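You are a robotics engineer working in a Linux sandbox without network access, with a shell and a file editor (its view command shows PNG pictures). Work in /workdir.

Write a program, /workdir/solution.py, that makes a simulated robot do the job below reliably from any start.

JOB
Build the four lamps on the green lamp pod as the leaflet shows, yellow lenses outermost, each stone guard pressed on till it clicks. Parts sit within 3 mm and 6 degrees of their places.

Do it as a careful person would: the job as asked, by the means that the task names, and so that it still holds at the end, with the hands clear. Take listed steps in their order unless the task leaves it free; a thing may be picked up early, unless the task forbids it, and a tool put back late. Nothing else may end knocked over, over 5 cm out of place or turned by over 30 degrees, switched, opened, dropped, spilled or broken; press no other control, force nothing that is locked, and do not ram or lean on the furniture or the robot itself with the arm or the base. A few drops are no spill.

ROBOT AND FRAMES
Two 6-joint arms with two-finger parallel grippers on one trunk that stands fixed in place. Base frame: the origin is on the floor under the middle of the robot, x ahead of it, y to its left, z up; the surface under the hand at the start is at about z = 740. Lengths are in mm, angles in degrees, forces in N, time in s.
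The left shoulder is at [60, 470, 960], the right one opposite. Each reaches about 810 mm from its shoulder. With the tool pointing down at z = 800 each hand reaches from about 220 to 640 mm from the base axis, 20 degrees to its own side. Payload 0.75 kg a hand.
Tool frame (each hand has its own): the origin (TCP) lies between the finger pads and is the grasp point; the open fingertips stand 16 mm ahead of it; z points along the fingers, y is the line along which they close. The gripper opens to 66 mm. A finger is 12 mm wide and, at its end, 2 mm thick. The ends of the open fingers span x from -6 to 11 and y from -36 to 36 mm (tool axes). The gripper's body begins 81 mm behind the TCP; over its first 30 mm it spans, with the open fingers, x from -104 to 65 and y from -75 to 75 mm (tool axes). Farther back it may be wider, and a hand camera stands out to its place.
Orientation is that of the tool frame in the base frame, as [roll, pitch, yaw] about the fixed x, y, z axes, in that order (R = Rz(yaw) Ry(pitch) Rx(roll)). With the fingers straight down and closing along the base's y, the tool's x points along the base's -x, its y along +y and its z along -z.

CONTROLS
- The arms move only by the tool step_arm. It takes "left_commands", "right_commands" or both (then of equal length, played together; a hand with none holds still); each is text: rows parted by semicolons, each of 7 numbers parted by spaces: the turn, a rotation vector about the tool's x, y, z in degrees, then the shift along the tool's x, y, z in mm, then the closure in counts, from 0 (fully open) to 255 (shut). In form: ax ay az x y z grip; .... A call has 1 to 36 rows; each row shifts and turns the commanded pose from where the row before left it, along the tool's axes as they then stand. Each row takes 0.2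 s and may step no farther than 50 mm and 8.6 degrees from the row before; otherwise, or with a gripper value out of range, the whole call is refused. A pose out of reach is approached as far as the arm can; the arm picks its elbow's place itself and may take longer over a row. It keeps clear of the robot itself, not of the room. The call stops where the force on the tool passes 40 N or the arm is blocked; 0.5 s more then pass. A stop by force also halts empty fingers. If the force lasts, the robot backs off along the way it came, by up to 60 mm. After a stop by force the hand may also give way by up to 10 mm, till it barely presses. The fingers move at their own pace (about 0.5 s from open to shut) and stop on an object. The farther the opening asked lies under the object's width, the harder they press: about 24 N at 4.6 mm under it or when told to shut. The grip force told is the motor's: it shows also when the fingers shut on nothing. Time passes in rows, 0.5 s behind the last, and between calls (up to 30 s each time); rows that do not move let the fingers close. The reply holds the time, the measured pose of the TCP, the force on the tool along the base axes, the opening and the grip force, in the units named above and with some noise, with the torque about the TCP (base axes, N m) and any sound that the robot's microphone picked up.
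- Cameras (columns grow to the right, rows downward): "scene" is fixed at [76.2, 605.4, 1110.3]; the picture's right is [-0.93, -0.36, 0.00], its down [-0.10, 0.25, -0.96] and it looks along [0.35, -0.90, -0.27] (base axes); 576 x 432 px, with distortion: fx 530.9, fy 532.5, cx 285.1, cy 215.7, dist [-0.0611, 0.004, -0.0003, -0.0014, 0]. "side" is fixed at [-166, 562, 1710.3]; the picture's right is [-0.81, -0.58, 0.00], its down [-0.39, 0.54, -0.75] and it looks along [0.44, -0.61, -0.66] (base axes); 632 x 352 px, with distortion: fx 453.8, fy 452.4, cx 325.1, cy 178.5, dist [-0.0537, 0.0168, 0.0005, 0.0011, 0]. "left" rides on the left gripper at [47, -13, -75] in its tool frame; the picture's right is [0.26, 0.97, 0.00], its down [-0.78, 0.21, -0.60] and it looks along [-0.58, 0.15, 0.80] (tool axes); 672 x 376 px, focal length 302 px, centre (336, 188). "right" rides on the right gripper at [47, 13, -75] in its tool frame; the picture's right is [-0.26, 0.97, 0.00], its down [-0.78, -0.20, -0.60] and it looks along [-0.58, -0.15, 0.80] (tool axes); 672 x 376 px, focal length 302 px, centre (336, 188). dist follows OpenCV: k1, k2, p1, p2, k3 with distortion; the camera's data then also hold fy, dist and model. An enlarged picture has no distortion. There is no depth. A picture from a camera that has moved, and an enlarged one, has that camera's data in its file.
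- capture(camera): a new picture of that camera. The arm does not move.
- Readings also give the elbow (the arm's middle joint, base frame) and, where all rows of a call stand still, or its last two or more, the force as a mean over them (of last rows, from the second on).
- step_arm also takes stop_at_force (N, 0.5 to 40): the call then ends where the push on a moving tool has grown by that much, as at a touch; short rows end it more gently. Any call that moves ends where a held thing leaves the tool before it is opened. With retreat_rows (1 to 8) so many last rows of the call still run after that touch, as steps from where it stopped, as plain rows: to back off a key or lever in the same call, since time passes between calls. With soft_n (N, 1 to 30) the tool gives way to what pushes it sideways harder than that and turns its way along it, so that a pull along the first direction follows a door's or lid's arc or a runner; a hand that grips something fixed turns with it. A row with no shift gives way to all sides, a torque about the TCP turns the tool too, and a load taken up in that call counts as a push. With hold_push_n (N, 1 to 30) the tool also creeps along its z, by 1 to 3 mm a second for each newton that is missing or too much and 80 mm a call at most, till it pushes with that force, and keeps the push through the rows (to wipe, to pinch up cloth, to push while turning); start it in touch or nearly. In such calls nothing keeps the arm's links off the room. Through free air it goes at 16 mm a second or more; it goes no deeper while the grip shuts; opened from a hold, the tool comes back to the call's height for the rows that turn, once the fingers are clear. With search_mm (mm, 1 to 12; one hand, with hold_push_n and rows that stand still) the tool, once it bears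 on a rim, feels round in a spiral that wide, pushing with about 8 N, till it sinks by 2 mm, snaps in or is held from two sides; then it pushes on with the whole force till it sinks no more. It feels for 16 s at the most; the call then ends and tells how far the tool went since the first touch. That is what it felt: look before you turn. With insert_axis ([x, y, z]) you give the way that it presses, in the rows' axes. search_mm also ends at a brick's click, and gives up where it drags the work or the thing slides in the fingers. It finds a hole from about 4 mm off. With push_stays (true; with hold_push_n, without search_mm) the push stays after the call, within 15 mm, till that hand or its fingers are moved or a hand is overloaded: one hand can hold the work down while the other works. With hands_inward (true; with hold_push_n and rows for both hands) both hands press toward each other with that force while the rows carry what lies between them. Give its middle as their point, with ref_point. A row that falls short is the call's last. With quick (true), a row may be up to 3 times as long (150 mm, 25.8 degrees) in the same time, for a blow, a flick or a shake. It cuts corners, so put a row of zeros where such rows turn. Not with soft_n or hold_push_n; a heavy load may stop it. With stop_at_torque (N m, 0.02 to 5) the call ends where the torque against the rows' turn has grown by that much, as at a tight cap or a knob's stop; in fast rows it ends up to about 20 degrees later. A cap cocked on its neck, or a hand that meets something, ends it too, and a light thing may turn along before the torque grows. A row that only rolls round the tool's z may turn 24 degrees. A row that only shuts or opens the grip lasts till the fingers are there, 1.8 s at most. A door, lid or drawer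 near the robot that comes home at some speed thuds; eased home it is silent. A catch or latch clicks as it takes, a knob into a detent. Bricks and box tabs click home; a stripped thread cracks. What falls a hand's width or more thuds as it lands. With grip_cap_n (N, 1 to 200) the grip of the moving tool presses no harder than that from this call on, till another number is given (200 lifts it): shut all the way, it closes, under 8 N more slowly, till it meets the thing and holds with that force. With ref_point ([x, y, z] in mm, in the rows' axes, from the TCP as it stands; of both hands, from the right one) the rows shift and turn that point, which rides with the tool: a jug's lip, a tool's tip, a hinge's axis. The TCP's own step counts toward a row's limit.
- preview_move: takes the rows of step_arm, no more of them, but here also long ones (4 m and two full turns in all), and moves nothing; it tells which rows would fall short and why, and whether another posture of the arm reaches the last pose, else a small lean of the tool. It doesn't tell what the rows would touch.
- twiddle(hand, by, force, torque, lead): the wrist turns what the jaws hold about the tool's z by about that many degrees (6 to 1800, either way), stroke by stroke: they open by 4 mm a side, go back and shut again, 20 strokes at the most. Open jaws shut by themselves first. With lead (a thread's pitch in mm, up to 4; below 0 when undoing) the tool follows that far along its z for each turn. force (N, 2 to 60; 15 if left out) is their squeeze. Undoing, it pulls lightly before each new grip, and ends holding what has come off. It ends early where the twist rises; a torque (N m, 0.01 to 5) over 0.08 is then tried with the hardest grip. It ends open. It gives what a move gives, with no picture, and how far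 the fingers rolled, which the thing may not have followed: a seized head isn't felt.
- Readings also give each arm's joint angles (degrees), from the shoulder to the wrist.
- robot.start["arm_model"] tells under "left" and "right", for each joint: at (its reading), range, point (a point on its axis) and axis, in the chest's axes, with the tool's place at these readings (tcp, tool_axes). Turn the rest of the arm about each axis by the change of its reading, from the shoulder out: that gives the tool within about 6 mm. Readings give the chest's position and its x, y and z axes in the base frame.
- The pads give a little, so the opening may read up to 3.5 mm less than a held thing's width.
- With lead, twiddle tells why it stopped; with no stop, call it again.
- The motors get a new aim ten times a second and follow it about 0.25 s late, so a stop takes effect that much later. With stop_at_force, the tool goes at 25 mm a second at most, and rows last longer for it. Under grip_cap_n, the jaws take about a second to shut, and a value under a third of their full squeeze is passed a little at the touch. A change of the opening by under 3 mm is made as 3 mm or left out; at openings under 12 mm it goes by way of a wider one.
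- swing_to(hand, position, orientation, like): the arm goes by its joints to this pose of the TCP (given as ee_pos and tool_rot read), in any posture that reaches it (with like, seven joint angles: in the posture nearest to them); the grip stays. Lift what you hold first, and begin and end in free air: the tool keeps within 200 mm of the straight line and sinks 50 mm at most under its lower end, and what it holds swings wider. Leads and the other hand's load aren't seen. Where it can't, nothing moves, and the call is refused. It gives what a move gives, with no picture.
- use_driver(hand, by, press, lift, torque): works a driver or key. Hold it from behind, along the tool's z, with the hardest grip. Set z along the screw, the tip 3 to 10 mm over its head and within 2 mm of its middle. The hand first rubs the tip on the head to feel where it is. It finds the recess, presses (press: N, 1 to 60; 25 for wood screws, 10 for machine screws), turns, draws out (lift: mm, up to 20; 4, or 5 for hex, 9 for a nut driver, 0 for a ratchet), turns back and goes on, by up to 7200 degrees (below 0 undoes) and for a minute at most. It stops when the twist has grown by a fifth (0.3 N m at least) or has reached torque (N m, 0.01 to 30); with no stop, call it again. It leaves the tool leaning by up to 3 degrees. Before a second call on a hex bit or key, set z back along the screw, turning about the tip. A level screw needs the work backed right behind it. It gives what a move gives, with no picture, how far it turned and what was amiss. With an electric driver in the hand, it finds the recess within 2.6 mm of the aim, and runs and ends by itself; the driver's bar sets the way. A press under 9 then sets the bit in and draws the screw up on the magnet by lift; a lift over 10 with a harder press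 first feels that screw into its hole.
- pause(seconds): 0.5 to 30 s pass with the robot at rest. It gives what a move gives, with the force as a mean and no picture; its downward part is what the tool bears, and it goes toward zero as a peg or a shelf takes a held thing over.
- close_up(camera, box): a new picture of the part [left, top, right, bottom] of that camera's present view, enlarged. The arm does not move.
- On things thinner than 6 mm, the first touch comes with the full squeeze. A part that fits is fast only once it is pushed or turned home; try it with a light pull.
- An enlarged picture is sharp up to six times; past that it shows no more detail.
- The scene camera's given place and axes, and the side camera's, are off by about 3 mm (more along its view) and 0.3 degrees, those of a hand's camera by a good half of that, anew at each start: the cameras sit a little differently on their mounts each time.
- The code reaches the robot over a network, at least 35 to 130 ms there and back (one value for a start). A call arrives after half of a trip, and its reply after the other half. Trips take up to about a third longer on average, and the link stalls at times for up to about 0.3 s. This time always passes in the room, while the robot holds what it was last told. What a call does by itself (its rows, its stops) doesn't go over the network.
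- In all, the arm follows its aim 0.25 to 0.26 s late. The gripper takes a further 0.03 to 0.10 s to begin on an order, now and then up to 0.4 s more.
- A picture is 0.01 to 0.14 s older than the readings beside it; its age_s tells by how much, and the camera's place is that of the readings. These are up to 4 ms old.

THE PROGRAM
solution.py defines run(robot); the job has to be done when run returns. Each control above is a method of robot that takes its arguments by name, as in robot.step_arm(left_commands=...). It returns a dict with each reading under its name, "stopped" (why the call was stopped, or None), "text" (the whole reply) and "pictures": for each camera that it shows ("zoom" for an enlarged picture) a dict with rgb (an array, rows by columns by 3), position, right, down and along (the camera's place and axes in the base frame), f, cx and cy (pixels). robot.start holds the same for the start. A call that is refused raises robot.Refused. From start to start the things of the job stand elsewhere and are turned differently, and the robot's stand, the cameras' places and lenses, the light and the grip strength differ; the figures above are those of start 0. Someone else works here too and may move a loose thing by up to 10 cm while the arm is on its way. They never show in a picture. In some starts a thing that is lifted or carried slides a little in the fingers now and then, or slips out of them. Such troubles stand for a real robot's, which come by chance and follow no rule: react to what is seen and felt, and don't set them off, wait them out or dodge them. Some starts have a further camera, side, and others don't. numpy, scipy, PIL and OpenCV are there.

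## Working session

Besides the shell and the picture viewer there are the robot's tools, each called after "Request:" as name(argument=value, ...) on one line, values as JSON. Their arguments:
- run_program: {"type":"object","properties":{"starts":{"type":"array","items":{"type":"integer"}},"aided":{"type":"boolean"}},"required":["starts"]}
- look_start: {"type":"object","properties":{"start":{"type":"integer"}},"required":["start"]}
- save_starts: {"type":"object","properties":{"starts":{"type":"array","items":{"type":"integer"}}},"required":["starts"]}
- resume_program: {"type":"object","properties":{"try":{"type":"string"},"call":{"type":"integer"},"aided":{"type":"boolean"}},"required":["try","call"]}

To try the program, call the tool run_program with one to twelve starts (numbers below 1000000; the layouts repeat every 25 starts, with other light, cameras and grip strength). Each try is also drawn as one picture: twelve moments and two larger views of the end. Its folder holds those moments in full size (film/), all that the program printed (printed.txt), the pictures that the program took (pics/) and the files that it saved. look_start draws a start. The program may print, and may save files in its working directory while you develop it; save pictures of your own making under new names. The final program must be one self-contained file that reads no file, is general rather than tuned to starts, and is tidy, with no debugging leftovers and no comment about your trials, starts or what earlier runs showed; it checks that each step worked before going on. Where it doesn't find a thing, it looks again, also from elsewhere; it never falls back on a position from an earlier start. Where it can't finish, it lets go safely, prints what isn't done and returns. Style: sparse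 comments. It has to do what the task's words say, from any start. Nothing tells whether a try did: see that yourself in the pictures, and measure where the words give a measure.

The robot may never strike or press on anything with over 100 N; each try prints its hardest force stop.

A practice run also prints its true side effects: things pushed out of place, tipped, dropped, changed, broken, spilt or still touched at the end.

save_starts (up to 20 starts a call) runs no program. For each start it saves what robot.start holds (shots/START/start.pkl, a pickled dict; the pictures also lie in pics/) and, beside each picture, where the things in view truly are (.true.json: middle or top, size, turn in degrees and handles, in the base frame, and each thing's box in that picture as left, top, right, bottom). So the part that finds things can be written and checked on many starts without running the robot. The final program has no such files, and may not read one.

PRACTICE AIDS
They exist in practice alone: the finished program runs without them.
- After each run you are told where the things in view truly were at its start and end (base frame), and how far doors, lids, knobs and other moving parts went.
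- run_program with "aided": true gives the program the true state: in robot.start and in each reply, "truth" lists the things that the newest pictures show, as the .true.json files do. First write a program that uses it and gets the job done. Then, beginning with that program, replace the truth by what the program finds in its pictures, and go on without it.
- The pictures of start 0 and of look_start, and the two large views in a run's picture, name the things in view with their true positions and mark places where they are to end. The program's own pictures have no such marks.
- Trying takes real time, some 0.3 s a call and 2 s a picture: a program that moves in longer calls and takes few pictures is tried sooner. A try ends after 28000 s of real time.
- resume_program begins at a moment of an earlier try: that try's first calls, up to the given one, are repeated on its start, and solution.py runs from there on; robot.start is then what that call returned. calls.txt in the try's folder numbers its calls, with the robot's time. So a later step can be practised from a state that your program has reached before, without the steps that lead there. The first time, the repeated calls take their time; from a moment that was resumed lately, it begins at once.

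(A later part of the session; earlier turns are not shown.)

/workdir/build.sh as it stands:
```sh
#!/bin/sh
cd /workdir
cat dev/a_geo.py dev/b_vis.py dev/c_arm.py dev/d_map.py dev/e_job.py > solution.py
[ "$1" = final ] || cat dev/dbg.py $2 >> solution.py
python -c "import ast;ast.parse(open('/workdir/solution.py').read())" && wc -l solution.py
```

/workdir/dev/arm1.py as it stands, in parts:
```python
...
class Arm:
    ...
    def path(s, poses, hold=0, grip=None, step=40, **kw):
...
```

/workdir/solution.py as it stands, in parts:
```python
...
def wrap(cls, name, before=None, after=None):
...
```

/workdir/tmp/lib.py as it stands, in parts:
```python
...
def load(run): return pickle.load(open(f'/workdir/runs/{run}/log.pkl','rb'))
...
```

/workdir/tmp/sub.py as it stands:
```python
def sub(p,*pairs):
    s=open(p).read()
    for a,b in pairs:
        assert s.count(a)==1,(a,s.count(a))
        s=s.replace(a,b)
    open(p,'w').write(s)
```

```bash
cd /workdir && cat dev/x5.py | head -60; cat dev/x7.py dev/x8.py dev/x9.py; cat dev/d_map.py; sed -n 205,232p runs/043_start1081/calls.txt | cut -c1-150; ls shots | head -40
```

```text
def w60(a): return (a + 30) % 60 - 30
def bars_now(J, p, T=None):
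    arm = J.arm; view = arm.look(p + 12 * UP, 1.8)
    fit = view.match(SHAPES['guard'], inv(view.pose) @ (frame(p) if T is None else T), grid((8, .6), (8, .6), (3, 1.5)), [3, 3, 2, 3, 3, .01])
    h = view.bar_heading(fit.local)
    return (np.nan if h is None else h), fit
def probe(J, tag):
    if CUR.get('guard') is None: return
    arm = J.arm
    h, fit = bars_now(J, (arm.pose @ arm.held)[:3, 3] if arm.kind else CUR['centre'] + 2 * UP, arm.pose @ arm.held if arm.kind else None)
    if np.isnan(CUR['guard']): CUR['guard'] = h; CUR['hand'] = heading(arm.pose)
    say('   PROBE', tag, 'rot %.1f hand %.1f tilt %.1f' % (w60(h - CUR['guard']), heading(arm.pose) - CUR['hand'], tilt(fit.world)), (fit.p - CUR['centre']) @ spin(arm.azimuth(fit.p)))
def release(J, wider):
    arm = J.arm
    J.last_seen[arm.kind] = (arm.pose @ arm.held)[:3, 3]
    probe(J, 'lowered')
    arm.open_to(diameter(arm.kind) + wider); arm.kind = arm.held = None
    probe(J, 'opened ')
    arm.rise(45)
    probe(J, 'risen  '); CUR['guard'] = None
Job.release = release
def held_probe(r, J):
    if J.arm.kind == 'guard': CUR['guard'] = np.nan; probe(J, 'hover  ')
wrap(Job, 'see_held', after=held_probe)
wrap(Job, 'lower', lambda J, *a: probe(J, 'hooked '))
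def tip_turn(J, p, angle, push):
    arm, top = J.arm, p + 21 * UP
    az = arm.azimuth(top)
    def pose(lean, turn): return frame(top - attitude(az + turn, lean) @ fingertip(lean), attitude(az + turn, lean))
    lean = max(range(4, 49, 2), key=lambda lean: min(arm.margin(pose(lean, angle / 2)), arm.margin(pose(lean, -angle / 2)), 12) - lean / 20)
    T, tip = pose(lean, -angle / 2), fingertip(lean)
    arm.set_grip(34); J.travel(moved(T, 1.5 * arm.run_up(T) + 20 * UP)); arm.settle(moved(T, 6 * UP), tip)
    h0, f0 = bars_now(J, p); lag = arm.lag()
    arm.bear(T, tip, push, lag, step=5, hold=2); h1, f1 = bars_now(J, p); a1 = heading(arm.pose); F1 = arm.force[2]
    arm.bear(pose(lean, angle / 2), tip, push, lag, step=5, hold=2); h2, f2 = bars_now(J, p); a2 = heading(arm.pose); F2 = arm.force[2]
    arm.bear(arm.pose, tip, 0, lag, step=12, hold=1); arm.rise(30); h3, f3 = bars_now(J, p)
    say('   TIP push %d lean %d ask %d hand %.1f: touch %.1f turn %.1f lift %.1f  F %.1f %.1f' % (push, lean, angle, a2 - a1, w60(h1 - h0), w60(h2 - h1), w60(h3 - h2), F1, F2), f3.p - f0.p)
    return f3.p
def grip_turn(J, p, angle):
    arm = J.arm; az = arm.azimuth(p)
    def pose(lean, turn): return grasp_pose('guard', p + 3 * UP, az + turn, lean)
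    lean = max(range(4, 49, 2), key=lambda lean: min(arm.margin(pose(lean, angle / 2)), arm.margin(pose(lean, -angle / 2)), 12) - lean / 20)
    T = pose(lean, -angle / 2); arm.set_grip(49); J.travel(moved(T, 1.5 * arm.run_up(T) + 25 * UP))
    h0, f0 = bars_now(J, p)
    J.grasp('guard', T, frame(p, spin(az - angle / 2))); h1, f1 = bars_now(J, p); a1 = heading(arm.pose)
    T = arm.pose; arm.bear(frame(p, spin(angle)) @ frame(-p) @ T, PAD, 0, arm.lag(), step=5, hold=2); h2, f2 = bars_now(J, p); a2 = heading(arm.pose)
    J.release(8); h3, f3 = bars_now(J, p)
    say('   GRIP lean %d ask %d hand %.1f: touch %.1f turn %.1f lift %.1f' % (lean, angle, a2 - a1, w60(h1 - h0), w60(h2 - h1), w60(h3 - h2)), f3.p - f0.p)
    return f3.p
def trials(J, top, width, pushes):
    if len(pushes) < 5: return
    p = top - 19 * UP
    for angle, push in ((20, 4), (-20, 4), (8, 7), (-8, 7)): p = tip_turn(J, p, angle, push)
    for angle in (15, -15): p = grip_turn(J, p, angle)
    top[:2] = p[:2]
wrap(Job, 'press', trials)

def lagtest(J, tag):
    A = J.right; J.use(A); keep = A.sag.copy(); out = []
    for again in (0, 1):
        if again: A.get_in_step()
        for p, lean in (([520, -20, 830], 20), ([380, -250, 830], 5)):
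            T = frame(p, attitude(A.azimuth(np.array(p)), lean)); A.sag = A.SAG.copy()
            J.travel(moved(T, 1.5 * A.run_up(T))); A.glide(T)
            lag = A.aim - A.q - A.FRICTION * A.sense
            out.append('%s' % np.round(lag * 100).astype(int))
        if not tag.startswith('sync'): break
    say('  LAG', tag, 'q2 %.0f' % A.joints_for(frame([520, -20, 830], attitude(44, 20)))[2], *out)
    A.sag = keep
def before(J):
    n = len(J.done)
    if CUR.get('n') != n or True: lagtest(J, ('sync %d' if n == 7 else 'at %d') % n)
    if n == 8: say('enough'); raise SystemExit
wrap(Job, 'put_on_next', before)
plain2 = run
def run(robot):
    with suppress(SystemExit): plain2(robot)

def run(robot):
    def go(row, n, times):
        a = robot.step_arm(right_commands=';'.join(['0 0 0 0 0 0 0'] * 3))
        for _ in range(times): b = robot.step_arm(right_commands=';'.join([row] * n))
        b = robot.step_arm(right_commands=';'.join(['0 0 0 0 0 0 0'] * 3))
        print(row, 'x', n * times, '->', np.round(untwist(inv(frame(a['right_ee_pos'], euler(a['right_tool_rot']))) @ frame(b['right_ee_pos'], euler(b['right_tool_rot']))), 2))
    go('0 0 2 0 0 5 0', 3, 1)
    go('0 0 0.04 0 0 0.04 0', 36, 5)
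    go('0 0 0.004 0 0 0 0', 36, 10)
    go('0 0 0.14 0 0 0.14 0', 36, 3)
    go('0 0 0.14 0 0 0.14 0', 1, 40)
    print(robot.preview_move(right_commands='0 0 0.123 0 0 1.234 0')['text'][:500])
def run(robot):
    J = Job(robot); A = J.left; A.get_in_step()
    for q1, q2 in ((30, 60), (45, 60), (50, 50), (55, 45), (60, 40), (62, 37), (64, 35), (66, 35), (67, 32), (64, 28), (60, 25), (55, 25), (50, 60), (30,60)):
        q = np.array([52, q1, q2, 0, 120 - q1 - q2 if q1 > 48 else 40, 0.])
        try:
            A.follow([A.q + s * (q - A.q) for s in (.5, .8, .95, 1)], hold=3)
        except Upset as u:
            print(u); A.get_in_step()
        a = np.array(A.angles)[JOINTS]
        print('want', q[[1, 2, 4]], 'aim', A.aim[[1, 2, 4]], 'q', A.q[[1, 2, 4]], 'angles', a[[1, 2, 4]], 'read-fk(angles)', (A.reading - A.chain.fk(a))[:3, 3] @ spin(-52), 'read-cmd', (A.reading - A.commanded)[:3, 3] @ spin(-52), 'z %.0f' % A.reading[2, 3])


class Part:
    def __init__(self, kind, p):
        self.kind, self.p, self.misses = kind, p, 0


class Table:
    """What is known of the table: where it is bare, the loose parts, and the pod with its lamps."""

    STEP = 5
    PLATFORM_FRONT, PLATFORM_HEIGHT = 175, 90

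    def __init__(self, pod):
        self.pod, self.tops, self.parts = pod, ['socket'] * 4, []
        self.origin = np.array([100, pod[1, 3] - 560, TABLE])
        shape = (int(pod[0, 3] + 150) // self.STEP, 1160 // self.STEP)
        self.cells = self.origin + self.STEP * np.dstack([*np.indices(shape), np.zeros(shape)])
        self.bare = np.zeros(shape, bool)
        self.measure_room()

    def socket(self, k):
        return apply(self.pod, [0, SOCKETS[k], 0])

    def stands(self, but=None):
        """The kind and place of every loose part and of what is uppermost on each lamp."""
        return ([(part.kind, part.p) for part in self.parts if part is not but] +
                [(kind, self.socket(k) + SEAT[kind] * UP) for k, kind in enumerate(self.tops) if k != but])

    def off_pod(self, X):
        local = apply(inv(self.pod), X)
        return np.maximum(abs(local[..., :2]) - [25, POD_LENGTH / 2], 0)

    def floor(self, X):
        return np.where((abs(apply(inv(self.pod), X)[..., :2]) < [21, POD_LENGTH / 2 - 6]).all(-1), POD_TOP, TABLE)

    def in_work_area(self, X):
        d = X - self.pod[:3, 3]
        return (X[..., 0] > self.PLATFORM_FRONT) & (d[..., 0] < 120) & (abs(d[..., 1]) < 400)

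    def note(self, sorting):
        view = sorting.view
        self.parts = [part for part in self.parts if not view.visible(view.pixel(part.p + ring(12, 5, 8))).all()
                      or sorting.share(sorting.bare, part.p + ring(7, 7)) < .7]
        for p in sorting.blobs():
            found = self.in_work_area(p) and norm(self.off_pod(p)) > 8 and sorting.identify(p)
            if found:
                self.parts = [part for part in self.parts if norm((part.p - found[1])[:2]) > 20] + [Part(*found)]
        clear = sorting.bare.astype(np.uint8)
        for cloud in [part.p + 1.25 * SHAPES[part.kind].cloud for part in self.parts] + [apply(self.pod, block((-42, 42, 2), (-116, 116, 2), (-20, 12, 2)))]:
            cv2.fillConvexPoly(clear, view.hull(apply(inv(view.pose), cloud)), 1)
        uv = view.pixel(self.cells)
        at = np.clip(uv, 0, view.size - 1).astype(int)
        self.bare |= view.visible(uv) & (clear[at[..., 1], at[..., 0]] > 0)

    def strangeness(self, sorting, kind, X):
        """How much each point looks like the middle of a part of this kind that is not yet known."""
        view = sorting.view
        colour = {'yellow': sorting.amber, 'white': sorting.pale, 'guard': sorting.dark}.get(kind, sorting.pale | sorting.dark)
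        colour = (colour & (view.hidden == 0)).astype(np.float32)
        for other, p in self.stands():
            if p[2] < POD_TOP or other == kind or other in ('socket', 'reflector') and kind in ('reflector', 'white'):
                cloud = ring(16, 0) if other == 'socket' else SHAPES[other].cloud * (1.05 if p[2] >= POD_TOP else 1.35)
                cv2.fillConvexPoly(colour, view.hull(apply(inv(view.pose), p + cloud)), 0)
        size = SHAPES[kind].radius * view.f / norm(view.pose[:3, 3] - X.mean(0))
        inner, outer = (cv2.blur(colour, (int(k * size),) * 2) for k in (1.4, 4.5))
        uv = view.pixel(X)
        at = np.clip(uv, 0, view.size - 1).astype(int)
        return np.where(view.visible(uv), (inner - outer)[at[:, 1], at[:, 0]], .05)

    def measure_room(self):
        """Distances from whatever is not table. That is taken to rise like the leaflets behind the pod, and as a wall to the right."""
        x = self.cells[..., 0]
        unknown = binary_opening(~self.bare, np.ones((2, 2)))
        behind = x - np.maximum.accumulate(np.where(unknown, self.pod[0, 3] + 45, np.maximum(x, self.pod[0, 3] + 45)))
        height = unknown * np.clip(2.9 * behind, 50, 280)
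        gap = (np.cumsum(self.bare, 0) == 0) & (x < self.cells[self.bare][:, 0].min(initial=np.inf) + 20) & self.bare.any(0)
        height[gap] = 0
        height[x <= self.PLATFORM_FRONT] = self.PLATFORM_HEIGHT
        beyond = np.cumsum((unknown & (self.cells[..., 1] < self.pod[1, 3] - 440))[:, ::-1], 1)[:, ::-1] > 0
        height[beyond] = np.inf
        solid = (self.STEP * np.arange(70) <= height[..., None]) & (height[..., None] > 0)
        self.room = distance_transform_edt(~solid) * self.STEP

    def room_at(self, X):
        return map_coordinates(self.room, ((X - self.origin) / self.STEP).T, order=1, mode='nearest')

    def clearance(self, X, but=None):
        """The least distance of points from things, leaving out a loose part, or a lamp and the pod."""
        gaps = [self.room_at(X).min() - 5]
        for kind, p in self.stands(but):
            beside, over = norm(X[:, :2] - p[:2], axis=1) - SHAPES[kind].radius, X[:, 2] - p[2] - SHAPES[kind].height
            gaps.append(np.maximum(beside, over).min())
        if but not in range(4):
            gaps.append(np.maximum(norm(self.off_pod(X), axis=1), X[:, 2] - POD_TOP).min())
        return min(gaps)

    def free_spots(self):
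        """Places to set a part down, each with the room round it."""
        room = distance_transform_edt(self.bare)[::4, ::4] * self.STEP
        spots = [(p, min(r, self.clearance(p[None]))) for p, r in zip(self.cells[::4, ::4][room > 45], room[room > 45])]
        return [(p, r) for p, r in spots if r > 45 and self.in_work_area(p)]
205 370.5 s close_up
206 373.4 s step_arm
207 373.4 s close_up
208 376.4 s step_arm
209 376.5 s close_up
210 379.6 s step_arm
211 379.7 s close_up
212 382.8 s step_arm
213 382.9 s close_up
214 386.4 s step_arm
215 386.5 s close_up
216 388.4 s step_arm
217 390.4 s step_arm
218 396.1 s step_arm
219 401.0 s step_arm
220 401.1 s close_up
221 405.6 s step_arm
222 405.6 s close_up
223 410.5 s step_arm
224 410.5 s close_up
225 415.1 s step_arm
226 415.2 s close_up
227 419.4 s step_arm
228 419.5 s close_up
229 447.8 s step_arm
230 447.8 s close_up
231 452.1 s step_arm
232 452.2 s close_up
0
1
10
11
12
13
14
15
16
17
18
19
2
20
21
22
23
24
3
4
5
6
7
72
8
9
```

Request:
save_starts(starts=[1081])

```text
shots/1081: start.pkl, pics/000_scene.true.json, pics/000_right.true.json, pics/000_left.true.json, pics/000_side.true.json
```

```bash
cd /workdir && python - <<'E'
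import pickle, json, numpy as np
s=pickle.load(open('shots/1081/start.pkl','rb'))
am=json.loads(json.dumps(s['arm_model'],default=lambda o:o.tolist()))
open('dev/x10.py','w').write('''

ARM_MODEL = %r
TOPS = ['reflector', 'white', 'white', 'yellow']
plain_Pod = Pod
def Pod(tops): return plain_Pod(TOPS if tops == ['socket'] * 4 else tops)
wrap(Table, '__init__', after=lambda r, t, pod: setattr(t, 'tops', list(TOPS)))
wrap(Job, '__init__', after=lambda r, J, robot: setattr(J, 'done', [(k, 'reflector') for k in range(4)] + [(3, 'yellow'), (2, 'white'), (1, 'white')]))
run2 = run
class Again:
    def __init__(self, robot):
        a = robot.capture(camera='left'); b = robot.capture(camera='right')
        self.robot, self.Refused = robot, robot.Refused
        self.start = dict(b, arm_model=ARM_MODEL, pictures=dict(left=a['pictures']['left'], right=b['pictures']['right']))
    def __getattr__(self, name): return getattr(self.robot, name)
def run(robot): run2(Again(robot))
''' % (am,))
E
./build.sh x dev/x10.py; grep -n "def Pod\|class Pod" solution.py
```

```text
1744 solution.py
191:class Pod:
1734:def Pod(tops): return plain_Pod(TOPS if tops == ['socket'] * 4 else tops)
```

Request:
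resume_program(try="043_start1081", call=228)

```text
start 1081: the program crashed; ended at 420 s after 2 calls; force stops 0; side effects: none; picture: runs/046_start1081/film.png
truly, at the start (base frame, mm): reflector middle [491.0, 31.0, 746.0], turned 36.0 degrees; yellow lamp lens middle [564.0, -13.0, 746.0], turned 163.0 degrees; reflector middle [460.0, -135.0, 746.0], turned -94.0 degrees; white lamp lens middle [423.0, 53.0, 746.0], turned 94.0 degrees; reflector middle [324.0, -239.0, 746.0], turned -87.0 degrees; white lamp lens middle [376.0, -156.0, 746.0], turned 26.0 degrees; reflector middle [351.0, -3.0, 746.0], turned -17.0 degrees; yellow lamp lens middle [441.0, -67.0, 746.0], turned -31.0 degrees; stone guard middle [421.0, -424.0, 750.0], turned 137.0 degrees; stone guard middle [308.0, -123.0, 750.0], turned 38.0 degrees; stone guard middle [432.0, -284.0, 750.0], turned -97.0 degrees; stone guard middle [554.0, -343.0, 750.0], turned -134.0 degrees; lamp pod middle [565.0, -160.0, 755.0], turned -90.0 degrees; red terminal middle [467.0, 145.0, 767.0], turned -90.0 degrees; green cell middle [455.0, 227.0, 759.0], turned -90.0 degrees; black terminal middle [513.0, 145.0, 767.0], turned -90.0 degrees
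truly, at the end (base frame, mm): reflector middle [569.0, -236.0, 766.0], turned 10.0 degrees; yellow lamp lens middle [634.0, -18.0, 746.0], turned 158.0 degrees; reflector middle [570.0, -128.0, 766.0], turned -101.0 degrees; white lamp lens middle [570.0, -182.0, 772.0], turned 64.0 degrees; reflector middle [570.0, -182.0, 766.0], turned -100.0 degrees; white lamp lens middle [570.0, -128.0, 772.0], turned 15.0 degrees; reflector middle [570.0, -74.0, 766.0], turned -36.0 degrees; yellow lamp lens middle [570.0, -74.0, 772.0], turned -39.0 degrees; stone guard middle [421.0, -424.0, 750.0], turned 137.0 degrees; stone guard middle [308.0, -123.0, 750.0], turned 38.0 degrees; stone guard middle [432.0, -284.0, 750.0], turned -97.0 degrees; stone guard middle [554.0, -343.0, 750.0], turned -134.0 degrees; lamp pod middle [570.0, -155.0, 755.0], turned -90.0 degrees; cell strap middle [375.0, 340.0, 749.0], turned -90.0 degrees; green cell middle [455.0, 453.0, 759.0], turned -90.0 degrees; green cell middle [455.0, 407.0, 759.0], turned -90.0 degrees
Traceback (most recent call last):
  File "solution.py", line 1744, in run
    def run(robot): run2(Again(robot))
                    ~~~~^^^^^^^^^^^^^^
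  File "solution.py", line 1724, in run
    try: plain_run(Spy(robot))
         ~~~~~~~~~^^^^^^^^^^^^
  File "solution.py", line 1616, in run
    job = Job(robot)
  File "solution.py", line 1646, in g
    r = f(self, *a, **k)
  File "solution.py", line 916, in __init__
    self.right, self.left = Arm(robot, 'right'), Arm(robot, 'left')
                            ~~~^^^^^^^^^^^^^^^^
  File "solution.py", line 538, in __init__
    self.chain = Chain(robot.start['arm_model'][side], np.array(robot.start['chest position']))
                                                                ~~~~~~~~~~~^^^^^^^^^^^^^^^^^^
KeyError: 'chest position'
```

```bash
cd /workdir && python - <<'E'
import pickle, sys; sys.path.insert(0,'tmp')
from sub import sub
s=pickle.load(open('shots/1081/start.pkl','rb'))
sub('dev/x10.py',("    def __getattr__(self, name): return getattr(self.robot, name)","        self.start['chest position'] = %r\n    def __getattr__(self, name): return getattr(self.robot, name)"%(list(s['chest position']),)),
("a = robot.capture(camera='left'); b = robot.capture(camera='right')","a = robot.capture(camera='left'); b = robot.capture(camera='right'); c = robot.pause(seconds=.5)"),
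("dict(b, arm_model","dict(c, arm_model"))
E
./build.sh x dev/x10.py
```

```text
1745 solution.py
```

Request:
resume_program(try="043_start1081", call=228)

```text
start 1081: the program ran to its end; ended at 1054 s after 299 calls; force stops 0; side effects: none; picture: runs/047_start1081/film.png
truly, at the start (base frame, mm): reflector middle [491.0, 31.0, 746.0], turned 36.0 degrees; yellow lamp lens middle [564.0, -13.0, 746.0], turned 163.0 degrees; reflector middle [460.0, -135.0, 746.0], turned -94.0 degrees; white lamp lens middle [423.0, 53.0, 746.0], turned 94.0 degrees; reflector middle [324.0, -239.0, 746.0], turned -87.0 degrees; white lamp lens middle [376.0, -156.0, 746.0], turned 26.0 degrees; reflector middle [351.0, -3.0, 746.0], turned -17.0 degrees; yellow lamp lens middle [441.0, -67.0, 746.0], turned -31.0 degrees; stone guard middle [421.0, -424.0, 750.0], turned 137.0 degrees; stone guard middle [308.0, -123.0, 750.0], turned 38.0 degrees; stone guard middle [432.0, -284.0, 750.0], turned -97.0 degrees; stone guard middle [554.0, -343.0, 750.0], turned -134.0 degrees; lamp pod middle [565.0, -160.0, 755.0], turned -90.0 degrees; red terminal middle [467.0, 145.0, 767.0], turned -90.0 degrees; green cell middle [455.0, 227.0, 759.0], turned -90.0 degrees; black terminal middle [513.0, 145.0, 767.0], turned -90.0 degrees
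truly, at the end (base frame, mm): reflector middle [572.0, -229.0, 766.0], turned 4.0 degrees; yellow lamp lens middle [572.0, -228.0, 772.0], turned 127.0 degrees; white lamp lens middle [572.0, -175.0, 772.0], turned 72.0 degrees; white lamp lens middle [572.0, -121.0, 772.0], turned 22.0 degrees; yellow lamp lens middle [572.0, -67.0, 772.0], turned -47.0 degrees; stone guard middle [572.0, -175.0, 771.0], turned 149.0 degrees; stone guard middle [572.0, -229.0, 771.0], turned 28.0 degrees; stone guard middle [572.0, -121.0, 771.0], turned -91.0 degrees; stone guard middle [573.0, -67.0, 771.0], turned -91.0 degrees; cell strap middle [375.0, 340.0, 749.0], turned -90.0 degrees; green cell middle [455.0, 453.0, 759.0], turned -90.0 degrees; green cell middle [455.0, 407.0, 759.0], turned -90.0 degrees; green cell middle [455.0, 361.0, 759.0], turned -90.0 degrees; cell link middle [457.0, 535.0, 766.0], turned -90.0 degrees; cell board middle [455.0, 340.0, 746.0], turned -90.0 degrees; green cell middle [455.0, 315.0, 759.0], turned -90.0 degrees
Upset: the stray yellow lens is out of reach
All four lamps are built, and each stone guard has clicked.
```

```bash
cd /workdir; grep -n "PUT\|pick \|UPSET\|HUNT\|hunted\|RESCUE\|calibrated\|survey\|DRAG\|drag\|rescue\|grasp\|set_down" runs/047_start1081/log.txt | grep -v "no place to look" | cut -c1-200 | sed -n 1,60p
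```

```text
37: calibrated right [-0.   0.2  0.   4.4 -0.9 -1.5] [ 0.  -0.   4.2] 7 [ 563.4 -140.5  760.     0.     0.     0.8]
38: survey g(553,-329) g(428,-272) y(624,-1) g(420,-413) g(300,-113)
39:PUT yellow 0 call 31 pod [ 563.4 -140.5    0.8] t 35
40:  RESCUE yellow call 31
78: calibrated left [-1.2  0.5 -0.5 -0.   0.1 -2.1] [-18.8   0.4   6.4] 6 [ 563.7 -140.5  760.     0.     0.     0.7]
79:  RESCUE yellow call 48
80:UPSET the stray yellow lens is out of reach call 48
86:  HUNT yellow [624.2  -1.9 738.4] #25 call 51
90:  hunted (array([623.3,  -2.1, 738.3]), 'tilt 1')
91:PUT yellow 0 call 59 pod [ 563.4 -140.4    0.7] t 126
92:  RESCUE yellow call 59
93:   #29 rescue yellow [623.9  -2.4 737.6] tilt 0.9 cov 0.94 1.00
94:  DRAG right [616.4  -8.8 766.6] turn 0 lean 44 [-35.4  60.4   0. ] call 61
98:       drag [-1.2  0.2 -0.9] [ 2.  -1.4  6.8] 15.70 0
99:       drag [-3.4  1.8 -1.1] [ 8.7 -2.   5.6] 15.70 0
100:       drag [-6.9  7.6 -1.1] [13.5 -2.6  4.7] 15.70 0
101:       drag [-10.3  17.   -0.9] [12.5 -2.6  4.3] 15.80 0
102:       drag [-13.   22.2  -0.9] [12.2 -2.3  4.4] 15.80 0
103:       drag [-14.9  25.8  -0.8] [12.7 -1.4  5.1] 16.00 0
104:       drag [-17.3  30.3  -0.9] [12.2 -1.6  5.3] 16.00 0
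105:       drag [-19.9  35.4  -0.8] [11.2 -0.2  6. ] 16.00 0
106:       drag [-23.3  40.4  -0.8] [12.3 -1.4  4.7] 16.00 0
107:       drag [-25.1  42.6  -0.7] [11.5 -2.4  4.9] 16.00 0
108:       drag [-27.8  46.7  -1. ] [11.9 -1.   5.5] 16.00 0
109:       drag [-29.9  50.6  -0.7] [11.7 -1.1  5.4] 16.00 0
110:       drag [-33.1  57.1  -0.8] [ 7.  -2.3  5.7] 16.20 0
111:       drag [-34.8  59.6  -0.8] [10.5 -0.3  5.6] 15.80 0
112:       drag [-33.5  60.9  -0. ] [-11.6  -3.2   4.7] 15.70 0
113:       drag [-34.8  62.3  23.4] [ 8.3  1.8 -5.4] 15.70 0
114:  HUNT yellow [558.1  21.5 737.6] #30 call 81
118:  hunted (array([560.9,  23.2, 738.1]), 'tilt 1')
119:  pick left yellow [560.9  23.2 740. ] turn 0 lean 36
120:   #34 pick yellow [562.7  23.6 741.2] tilt 0.6 cov 0.94 1.00
121:   grasp at [559.4  26.4 760.3] turn -0 lean 36
122:   grasped 34.10 [-0.4 -0.  -0.9  0.  -0.2 -0.1] level 36
123:  set_down [477.2 -37.2 760. ] turn -0 lean 36 tilt 0
125:  pick right yellow [480.  -40.5 740. ] turn 0 lean 8
126:   #36 pick yellow [480.6 -43.2 739.5] tilt 0.3 cov 0.98 1.00
127:   grasp at [481.5 -42.3 757.7] turn 0 lean 8
128:   grasped 33.90 [-1.5 -0.  -1.1  0.4  0.3  0.1] level 8
141:PUT guard 3 call 127 pod [ 565.5 -139.5    0.7] t 290
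148:  pick right guard [ 553.1 -329.6  738.5] turn 0 lean 12
149:   #41 pick guard [ 553.3 -328.4  741.4] tilt 0.6 cov 0.78 1.00
150:   grasp at [ 553.8 -328.2  766.5] turn -0 lean 12
151:   grasped 40.50 [-2.2  0.  -0.3  0.   0.5  0.2] level 12
185:PUT guard 2 call 168 pod [ 564.  -138.     1.6] t 378
187:  pick right guard [ 428.2 -272.7  740.4] turn 0 lean 4
188:   #49 pick guard [ 429.4 -272.8  741.8] tilt 0.5 cov 0.70 1.00
189:   grasp at [ 431.3 -271.8  765.9] turn 0 lean 4
193:   grasped 40.30 [-1.2  0.  -0.8 -0.1  0.2  0.1] level 4
227:PUT guard 1 call 209 pod [ 564.  -135.7    0.7] t 457
229:  pick right guard [ 420.1 -413.3  738.9] turn 0 lean 4
230:   #57 pick guard [ 422.2 -412.3  742.7] tilt 0.5 cov 0.80 1.00
231:   grasp at [ 424.4 -411.9  766.9] turn -0 lean 4
232:   grasped 40.30 [-5.4  0.  -0.7  0.4  1.5  0.2] level 6
270:PUT guard 0 call 252 pod [ 564.5 -134.6    0.2] t 557
272:  pick right guard [ 300.6 -113.6  740.2] turn 0 lean 8
273:   #65 pick guard [ 302.5 -114.4  740.6] tilt 0.8 cov 0.77 1.00
274:   grasp at [ 303.2 -113.3  765.3] turn 0 lean 8
275:   grasped 40.30 [-1.5 -0.  -0.7  0.2  0.4  0.3] level 8
```

```bash
cd /workdir && cat dev/a_geo.py; sed -n 1,200p dev/b_vis.py
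```

```text
"""Builds the four lamps on the lamp pod: reflectors, then lenses, then stone guards pressed on till they click.

Everything is found with the hand cameras. The right hand builds; the left one hands over parts that lie out of its reach.
"""
from contextlib import suppress
from itertools import product, takewhile

import cv2
import numpy as np
from scipy.ndimage import binary_opening, distance_transform_edt, map_coordinates
from scipy.optimize import least_squares
from scipy.spatial.transform import Rotation

UP = np.array([0., 0., 1.])
TABLE = 740.
POD_TOP = TABLE + 20
POD_LENGTH = 218.
SOCKETS = np.array([-81., -27., 27., 81.])
JOINTS = [0, 1, 3, 4, 5, 6]
norm = np.linalg.norm


def rot(v):
    return cv2.Rodrigues(np.radians(np.asarray(v, float)))[0]


def rotvec(R):
    return Rotation.from_matrix(R).as_rotvec(degrees=True)


def spin(angle):
    return rot([0, 0, angle])


def euler(angles):
    return Rotation.from_euler('xyz', angles, degrees=True).as_matrix()


def frame(p=(0, 0, 0), R=np.eye(3)):
    T = np.eye(4)
    T[:3, :3], T[:3, 3] = R, p
    return T


def twist(d):
    return frame(d[:3], rot(d[3:]))


def untwist(T):
    return np.r_[T[:3, 3], rotvec(T[:3, :3])]


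def inv(T):
    return frame(-T[:3, 3] @ T[:3, :3], T[:3, :3].T)


def apply(T, X):
    return np.asarray(X) @ T[:3, :3].T + T[:3, 3]


def moved(T, d):
    return frame(T[:3, 3] + d, T[:3, :3])


def attitude(azimuth, lean):
    """Fingers down, their tips leaning out toward the azimuth."""
    return spin(azimuth) @ rot([0, 180 - lean, 0])


def heading(T):
    return np.degrees(np.arctan2(-T[0, 1], T[1, 1]))


def leaning(T):
    return np.degrees(np.arcsin(-T[2, 0]))


def tilt(T):
    return np.degrees(np.arccos(np.clip(T[2, 2], -1, 1)))


def ring(r, h, n=48):
    a = np.linspace(0, 2 * np.pi, n, endpoint=False)
    return np.c_[r * np.cos(a), r * np.sin(a), np.full(n, float(h))]


class Chain:
    def __init__(self, model, chest):
        self.at = np.array(model['at'])[JOINTS]
        self.range = np.array(model['range'])[JOINTS]
        self.points = np.array(model['point'])[JOINTS] + chest
        axes = np.array(model['axis'])[JOINTS]
        self.axes = axes / norm(axes, axis=1)[:, None]
        self.tool = frame(np.array(model['tcp']) + chest, Rotation.from_matrix(np.array(model['tool_axes']).T).as_matrix())

    def links(self, q):
        T, axes, points = np.eye(4), [], []
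        for a, p, d in zip(self.axes, self.points, q - self.at):
            axes.append(T[:3, :3] @ a)
            points.append(apply(T, p))
            R = rot(a * d)
            T = T @ frame(p - R @ p, R)
        return T @ self.tool, np.array(axes), np.array(points)

    def fk(self, q):
        return self.links(q)[0]

    def ik(self, goal, q):
        q = np.array(q, float)
        for _ in range(40):
            T, axes, points = self.links(q)
            jac = np.vstack([np.radians(np.cross(axes, T[:3, 3] - points)).T, axes.T])
            error = np.r_[goal[:3, 3] - T[:3, 3], rotvec(goal[:3, :3] @ T[:3, :3].T)]
            step = np.linalg.solve(jac.T @ jac + 1e-4 * np.eye(6), jac.T @ error)
            size = abs(step).max()
            q += step * min(1, 20 / max(size, 1e-9))
            if size < 1e-3:
                break
        return q


# Colour weights whose sum falls across an edge from inside to outside; ANY takes either sense.
GAMMA = 2.2
ANY = (0, 0, 0)
DARK = (-.4, -.4, -.4)
RED = (1, 0, 0)
BLUE = (0, 0, 1)
AMBER = (.6, .2, -1)
BLACK = (.35, -1, -.1)
GREEN = (-1, .9, 0)


def silhouette(cloud, T, n):
    """Points and directions along the outline of a convex body at pose T."""
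    cam = apply(T, cloud)
    flat = (cam[:, :2] / cam[:, 2:] * 1000).astype(np.float32)
    hull = cv2.convexHull(flat, returnPoints=False).ravel()
    hull = np.r_[hull, hull[0]]
    length = np.r_[0, np.cumsum(norm(np.diff(flat[hull], axis=0), axis=1))]
    at = np.linspace(0, length[-1], n, endpoint=False)
    X = np.column_stack([np.interp(at, length, cloud[hull, i]) for i in range(3)])
    return X, np.roll(X, -1, 0) - np.roll(X, 1, 0)


class Shape:
    """A body of revolution: its convex profile, further circles that show as edges, and those that mark its two faces."""

    def __init__(self, profile, contrast, circles, marks, clear_up_to=99):
        self.contrast, self.circles, self.marks, self.clear_up_to = contrast, circles, marks, clear_up_to
        self.radius = max(r for r, h in profile)
        self.height = max(h for r, h in profile)
        self.middle = self.height / 2 * UP
        self.cloud = np.vstack([ring(r, h, 64) for r, h in profile])

    def outline(self, T):
        eye = inv(T)[:3, 3]
        X, along = silhouette(self.cloud, T, 72)
        clear = (X[:, 2] < self.clear_up_to) | (eye[2] < self.height)
        parts = [(X[clear], along[clear], self.contrast)]
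        for r, h, near_only, contrast in self.circles if eye[2] > 0 else [(self.radius, 0, True, ANY)]:
            X = ring(r, h)
            if near_only:
                X = X[X[:, :2] @ eye[:2] > r * r + .25 * r * norm(eye[:2])]
            parts.append((X, np.cross(X, UP) * np.sign(eye[2] - h), contrast))
        return parts

    def face(self, T):
        """The marks of the face that is turned to the camera, as far as its opening shows them."""
        eye = inv(T)[:3, 3]
        top, parts = eye[2] > self.middle[2], []
        for r, h in self.marks[int(top)]:
            X = ring(r, h)
            opening = X + (eye - X) * (self.height * top - h) / (eye[2] - h)
            X = X[norm(opening[:, :2], axis=1) < self.radius - 1.5]
            parts.append((X, np.cross(X, UP), ANY))
        return Flat(parts)


class Flat:
    """Fixed edges, each as points, directions and contrast."""

    radius, height = 5, 10

    def __init__(self, parts):
        self.parts = parts

    def outline(self, T):
        return self.parts


class Pod:
    """The pod's body and its four places, each showing what was last put on it. Reflectors show too faintly to help."""

    CLOUD = np.vstack([X + np.sign(X) * [9.5, 92.5, 0] for X in
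                       (ring(r, h, 64) @ spin(2.8) for r, h in ((15, -20), (15, -2.5), (14.25, -.75), (12.5, 0)))])

    def __init__(self, tops):
        self.tops = tops

    def outline(self, T):
        X, along = silhouette(self.CLOUD, T, 200)
        parts = [(X[X[:, 2] > -12], along[X[:, 2] > -12], GREEN)]
        for y, kind in zip(SOCKETS, self.tops):
            offset = np.array([0, y, SEAT[kind]])
            if kind != 'reflector':
                parts += [(X + offset, along, contrast) for X, along, contrast in SHAPES[kind].outline(T @ frame(offset))]
        return parts


def finger_edges(width, side):
    """The tip's corners and the directions of the two edges that run back from them."""
    y = side * width / 2
    return (np.array([8.35, y + side * 2.6, 15.7]), np.array([.207, side * .414, -1]),
            np.array([8.35, y, 15.7]), np.array([-1.3, y, 15.8]), np.array([-.356, side * .097, -1]))


def finger_outline(width):
    parts = []
    for side in (-1, 1):
        outer, along_outer, near, far, along_far = finger_edges(width, side)
        for start, span, n, sense in ((outer, along_outer * 30, 24, 1), (far, along_far * 45, 24, -1), (near, far - near, 8, -1)):
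            k = np.linspace(.15, .85, n)[:, None]
            parts.append((start + k * span, np.tile(span * sense * side, (n, 1)), DARK))
    return Flat(parts)


def finger_cloud(width, side, length=62):
    outer, along_outer, near, far, along_far = finger_edges(width, side)
    inner = np.array([.207, side * .097, -1])
    back = np.array([-.356, side * .414, -1])
    return np.array([outer, near, far, outer + length * along_outer, near + length * inner,
                     far + length * along_far, far + length * back])


LENS = [(17.45, 0)] + [(r, 12 - 3 * (r / 17.45) ** 2) for r in (17.45, 15, 12, 8, 2)]
SHAPES = {
    'socket': Flat([(ring(15, 0), np.cross(ring(15, 0), UP), RED)]),
    'reflector': Shape([(14.5, 0), (14.95, .5), (14.95, 12.3), (14.3, 13)], ANY, [(14.3, 13, False, BLUE), (13.8, 13, False, DARK)], ([(4, 0)], [(4, 2)]), 11.5),
    'yellow': Shape(LENS, AMBER, [(17.45, 9, True, ANY)], ([(15.2, .7), (15.2, 7.2)], [])),
    'white': Shape(LENS, ANY, [(17.45, 9, True, BLUE)], ([(15.2, .7), (15.2, 7.2)], [])),
    'guard': Shape([(20.4, 0), (20.85, .5), (20.85, 20.5), (20.4, 21)], BLACK, [(15, 21, False, ANY)], ([(18, 0), (15, 20)], [(15, 21)])),
}
BARS = Flat([(np.linspace([4, y, 20.7], [13, y, 20.7], 10) @ spin(a), np.tile([1, 0, 0], (10, 1)) @ spin(a), ANY)
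             for a in range(0, 360, 60) for y in (-.75, .75)])
# Heights of the parts' bases over the pod's top, and of the rims that the next part has to pass.
SEAT = {'socket': 0, 'reflector': 0, 'yellow': 6.5, 'white': 6.5, 'guard': 0}
RIM = {'socket': 9, 'reflector': 13, 'yellow': 15.5, 'white': 15.5}


class Fit:
    def __init__(self, view, local, cover, seen, cov, edges):
        self.local, self.cover, self.seen, self.cov, self.edges = local, cover, seen, cov, edges
        self.world = view.pose @ local
        self.p = self.world[:3, 3]


class View:
    """One picture of a hand camera, with the camera's pose and what the fingers hide."""

    def __init__(self, picture, pose, q):
        self.pose, self.q = pose, q
        self.f = picture['f']
        self.centre = np.array([picture['cx'], picture['cy']]) - .5
        self.raw = picture['rgb']
        self.light = cv2.GaussianBlur((self.raw.astype(np.float32) / 255) ** GAMMA, (0, 0), .8)
        self.rgb = 255 * self.light ** (1 / GAMMA)
        self.size = np.array(self.raw.shape[1::-1])
        self.noise = 1.5 + 2 * np.median(norm(self.rgb[2:] - self.rgb[:-2], axis=2))
        self.hidden = np.zeros(self.raw.shape[:2], np.uint8)

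    def hull(self, cloud):
        return cv2.convexHull(np.clip(self.project(cloud), -5000, 5000).astype(np.int32))

    def hide(self, cloud, margin):
        hull = self.hull(cloud)
        cv2.fillConvexPoly(self.hidden, hull, 1)
        cv2.polylines(self.hidden, [hull], True, 1, 2 * margin)

    def project(self, cam):
        return cam[..., :2] / np.maximum(cam[..., 2:], 1) * self.f + self.centre

    def pixel(self, X):
        return self.project(apply(inv(self.pose), X))

    def ground(self, uv, z):
        uv = np.asarray(uv, float)
        rays = np.concatenate([(uv - self.centre) / self.f, np.ones_like(uv[..., :1])], -1) @ self.pose[:3, :3].T
        return self.pose[:3, 3] + rays * (z - self.pose[2, 3]) / np.minimum(rays[..., 2:], -.05)

    def visible(self, uv):
        inside = ((uv > 3) & (uv < self.size - 4)).all(-1)
        at = np.clip(uv, 0, self.size - 1).astype(int)
        return inside & (self.hidden[at[..., 1], at[..., 0]] == 0)

    def sample(self, uv, linear=False):
        uv = uv.astype(np.float32)
        return cv2.remap(self.light if linear else self.rgb, uv[..., 0], uv[..., 1], cv2.INTER_LINEAR, borderMode=cv2.BORDER_REPLICATE)

    def tones(self, uv=None):
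        """Warmth, greenness and brightness, as logarithms."""
        rgb = self.rgb if uv is None else self.sample(uv[None])[0]
        return np.log(rgb + 4) @ np.array([[1, -1, 0], [0, 2, 1], [-1, -1, 0]], np.float32)

    def sharpen(self, uv, normal):
        """Edge points moved to where the light, which blurs linearly, changes most."""
        s = np.arange(-2, 2.1, .5)
        for _ in range(2):
            line = uv[:, None] + s[:, None] * normal[:, None]
            drop = self.sample(line - .5 * normal[:, None], True) - self.sample(line + .5 * normal[:, None], True)
            drop = (drop * drop[:, 3:6].sum(1, keepdims=True)).sum(2)
            w = np.maximum(drop - .4 * drop.max(1, keepdims=True), 1e-12)
            uv = uv + normal * np.clip(w @ s / w.sum(1), -.6, .6)[:, None]
        return uv

    def strength(self, uv, normal, contrast, reach=1.):
        drop = self.sample(uv - reach * normal) - self.sample(uv + reach * normal)
        return np.where(contrast.any(-1), (drop * contrast).sum(-1), .7 * norm(drop, axis=-1))

    def outline(self, model, T):
        parts = model.outline(T)
```

```bash
cd /workdir && sed -n 200,378p dev/b_vis.py; ./build.sh final; awk 'length>150{print FILENAME": "FNR": "length}' dev/[a-e]_*.py; python -m pyflakes solution.py 2>&1 | head
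```

```text
        parts = model.outline(T)
        X = np.vstack([p[0] for p in parts])
        along = np.vstack([p[1] for p in parts])
        contrast = np.vstack([np.tile(p[2], (len(p[0]), 1)) for p in parts]).astype(np.float32)
        uv = self.project(apply(T, X))
        d = self.project(apply(T, X + .01 * along)) - uv
        return X, uv, np.c_[d[:, 1], -d[:, 0]] / (norm(d, axis=1)[:, None] + 1e-9), contrast

    def support(self, model, T, steps, blur=2.):
        """How well edges bear out each of the poses T @ step."""
        X, _, normal, contrast = self.outline(model, T)
        scores = []
        for batch in np.array_split(T @ steps, 1 + len(steps) // 4000):
            uv = self.project(X @ batch[:, :3, :3].transpose(0, 2, 1) + batch[:, None, :3, 3])
            edge = np.maximum(self.strength(uv, normal, contrast, blur), 0)
            scores.append(np.where(self.visible(uv), edge / (edge + 1.5 * blur * self.noise), .3).mean(1))
        return np.concatenate(scores)

    def search(self, model, T, steps):
        return T @ steps[self.support(model, T, steps).argmax()]

    def fit(self, model, prior, sigma, start=None, ranges=(6, 4, 2.5, 2)):
        """Pull the model's outline onto the edges. Poses are in the camera's frame; sigma is in the body's."""
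        T = prior if start is None else start
        weight = np.diag(np.asarray(sigma, float) ** -2)
        for reach in ranges:
            X, uv, normal, contrast = self.outline(model, T)
            shown = self.visible(uv)
            s = np.arange(-reach - 1.5, reach + 1.6, .5)
            line = uv[:, None] + s[:, None] * normal[:, None]
            edge = self.strength(line, normal[:, None], contrast[:, None]) * self.visible(line)
            peak = (edge[:, 1:-1] >= edge[:, :-2]) & (edge[:, 1:-1] > edge[:, 2:]) & (edge[:, :-2] * edge[:, 2:] > 0)
            merit = np.sqrt(np.maximum(edge[:, 1:-1], 0)) * peak * np.exp(-.5 * (s[1:-1] / reach) ** 2)
            i, rows = merit.argmax(1) + 1, np.arange(len(X))
            b = edge[rows, i]
            found = shown & (merit.max(1) > 0) & (b > self.noise)
            target = self.sharpen(line[rows, i], normal)
            X, normal, target, trust = X[found], normal[found], target[found], (b / (b + 2 * self.noise))[found]

            def gaps(pose):
                return ((self.project(apply(pose, X)) - target) * normal).sum(1)

            for scale in (reach, reach / 2, reach / 4):
                gap = gaps(T)
                jac = np.column_stack([(gaps(T @ twist(d)) - gap) / .01 for d in .01 * np.eye(6)])
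                w = trust / (1 + (gap / scale) ** 2) ** 2
                cov = np.linalg.inv(jac.T * w @ jac + weight)
                T = T @ twist(-cov @ (jac.T * w @ gap + weight @ untwist(inv(prior) @ T)))
        good = abs(gaps(T)) < 1
        return Fit(self, T, good.sum() / max(shown.sum(), 1), shown.mean(), cov, (uv[shown], target[good]))

    def match(self, model, T, steps, sigma):
        return self.fit(model, self.search(model, T, steps), sigma)

    def marking(self, shape, T):
        """How clearly the marks of that face show which pose T turns to the camera."""
        face = shape.face(T)
        return self.support(face, T, grid((.3, .3), (.3, .3)), 1.).max() if sum(len(part[0]) for part in face.parts) > 10 else .36

    def bar_heading(self, T):
        """Which way one of the three bars of a guard at pose T runs, or None if they do not show."""
        poses = [T @ frame(R=spin(turn)) for turn in range(60)]
        scores = np.array([self.support(BARS, pose, grid((.5, .25), (.5, .25)), 1.).max() for pose in poses])
        return heading(self.pose @ poses[scores.argmax()]) if scores.max() > np.median(scores) + .15 else None


def grid(*spans):
    """Poses over all combinations of (half range, step) along and about the axes."""
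    axes = [np.arange(-round(r / s), round(r / s) + 1) * s for r, s in spans] + [[0]] * (6 - len(spans))
    d = np.stack(np.meshgrid(*axes), -1).reshape(-1, 6)
    steps = np.tile(np.eye(4), (len(d), 1, 1))
    steps[:, :3, :3] = Rotation.from_rotvec(d[:, 3:], degrees=True).as_matrix()
    steps[:, :3, 3] = d[:, :3]
    return steps


def find_pose(views, shape, p, floor):
    """The pose, any way up, of a part with its middle near p, or None if outline and marks do not bear one out."""

    def sunk(poses):
        X = shape.cloud[::8] @ np.swapaxes(poses[..., :3, :3], -1, -2) + poses[..., None, :3, 3]
        return np.maximum((floor(X) - X[..., 2]).max(-1) - 2.5, 0)

    def improve(T, steps, blur):
        steps = frame(shape.middle) @ steps @ frame(-shape.middle)
        score = np.mean([view.support(shape, inv(view.pose) @ T, steps, blur * view.f / norm(view.pose[:3, 3] - p))
                         for view in views], 0) - .02 * sunk(T @ steps)
        return score.max(), T @ steps[score.argmax()]

    results = []
    for angle in range(0, 181, 18):
        turns = np.linspace(0, 360, max(1, round(18 * np.sin(np.radians(angle)))), endpoint=False)
        starts = [frame(p, spin(turn) @ rot([0, angle, 0])) @ frame(-shape.middle) for turn in turns]
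        rough = max((improve(T, grid(*[(10, 2.5)] * 3), 1.6) for T in starts), key=lambda r: r[0])[1]
        for T in (rough, rough @ frame(2 * shape.middle, rot([180, 0, 0]))):
            for size in (2, 1):
                T = improve(T, grid(*[(1.4 * size, 1.4 * size)] * 3, *[(6 * size, 3 * size)] * 2), .7 * size)[1]
            for _ in range(2):
                fits = [view.match(shape, inv(view.pose) @ T, grid((3, .6), (3, .6), (3, 3)), [2, 2, 2, 2, 2, .01]) for view in views]
                T = T @ twist(np.mean([untwist(inv(T) @ fit.world) for fit in fits], 0))
            cover, marks = np.mean([(fit.cover, view.marking(shape, fit.local)) for view, fit in zip(views, fits)], 0)
            cover -= .05 * sunk(T)
            results.append((cover + 2 * marks + .08 * (tilt(T) < 10), cover, T))
    merit, cover, T = max(results, key=lambda r: r[0])
    return T if cover > .5 and merit > 1.45 else None


def find_pod(view):
    """The rough pose of the nearest green bar of the pod's size that lies on wood, and that wood's colour."""
    r, g, b = view.rgb.transpose(2, 0, 1)
    green = ((g > 1.25 * r + 3) & (g > 1.05 * b)).astype(np.uint8)
    green = cv2.morphologyEx(green, cv2.MORPH_CLOSE, np.ones((3, 3)))
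    found = []
    for contour in cv2.findContours(green, cv2.RETR_EXTERNAL, cv2.CHAIN_APPROX_NONE)[0]:
        centre, sides, turn = cv2.minAreaRect(view.ground(contour[:, 0], TABLE + 11)[:, :2].astype(np.float32))
        scale = max(sides) / POD_LENGTH
        if .85 < scale < 1.2 and 42 < min(sides) / scale < 90 and view.visible(contour[:, 0]).mean() > .96:
            turn = (turn + 90 * (sides[0] > sides[1]) + 90) % 180 - 90
            eye = view.pose[:3, 3]
            T = frame(eye + (np.r_[centre, TABLE + 11] - eye) / scale + 9 * UP, spin(turn))
            around = np.array([[x, y, -20] for x in (-60, -50, -40, 55) for y in range(-110, 111, 10)])
            wood = np.median(view.tones(view.pixel(apply(T, around))), 0)[:2]
            if wood[0] > .15:
                found.append((T, wood))
    return min(found, key=lambda f: f[0][0, 3], default=(None, None))


class Sorting:
    """A view's pixels sorted by colour, as told against the table's."""

    def __init__(self, view, wood):
        self.view = view
        tone = view.tones()
        like = (abs(tone[..., :2] - wood) < [.13, .1]).all(2) & (view.hidden == 0) & (view.rgb[..., 1] > 50)
        warm, green, bright = (tone - (np.median(tone[like], 0) if like.any() else [*wood, 5])).transpose(2, 0, 1)
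        self.bare = (abs(warm) < .14) & (abs(green) < .1) & (bright > -.65) & (bright < .4)
        self.amber = (warm > .45) & (green > 0)
        self.dark = (bright < -.45) & (warm < .2) & (green < .2) & ~self.bare
        self.pale = (bright > -.45) & (warm < -.1) & (green < .2)

    def share(self, mask, X):
        uv = self.view.pixel(X)
        at = uv[self.view.visible(uv)].round().astype(int)
        return mask[at[:, 1], at[:, 0]].mean() if len(at) else 0

    def kind_at(self, T):
        """What the colours say that a part at pose T is."""
        top = apply(T, np.vstack([ring(r, 11, 24) for r in (3, 6, 9, 12)]))
        edge = apply(T, np.vstack([ring(r, 10, 24) for r in (11, 13)]))
        if max(self.share(self.amber, top), self.share(self.amber, edge)) > .6:
            return 'yellow'
        if self.share(self.dark, top) > .63:
            return 'guard'
        bright = self.view.tones(self.view.pixel(top))[:, 2]
        pale, mottled = self.share(self.pale, top), np.median(abs(bright - np.roll(bright, 3))) > .05
        return 'reflector' if mottled and pale > .3 else 'white' if pale > .8 else None

    def blobs(self):
        """Where on the table patches of about a part's size lie."""
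        view, found = self.view, []
        for mask in (~self.bare, self.amber, self.dark, self.pale):
            mask = cv2.morphologyEx((mask & (view.hidden == 0)).astype(np.uint8), cv2.MORPH_CLOSE, np.ones((3, 3)))
            for contour in cv2.findContours(mask, cv2.RETR_LIST, cv2.CHAIN_APPROX_NONE)[0]:
                centre, sides, _ = cv2.minAreaRect(view.ground(contour[:, 0], TABLE + 9)[:, :2].astype(np.float32))
                if min(sides) > 20 and max(sides) < 80 and all(norm(centre - p[:2]) > 8 for p in found):
                    found.append(np.r_[centre, TABLE])
        return found

    def identify(self, p):
        """The kind and place of the loose part near p, or None."""
        view, kind = self.view, self.kind_at(frame(p))
        if kind:
            shape = SHAPES[kind]
            start = view.search(shape, inv(view.pose) @ frame(p), grid((6, 1), (6, 1)))
            fit = view.fit(shape, start, [5, 5, 5, 1, 1, .01], ranges=(3, 2, 1.5))
            cover = fit.cover + .3 * (kind == 'reflector')
            free = max(self.share(self.bare, fit.p + ring(shape.radius + gap, 4)) for gap in (14, 22))
            if fit.seen > .75 and min(cover, free) > .55 and cover + free > 1.4:
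                return kind, fit.p
1623 solution.py
dev/b_vis.py: 118: 161
dev/d_map.py: 50: 157
dev/e_job.py: 120: 158
python3.13: No module named pyflakes
```

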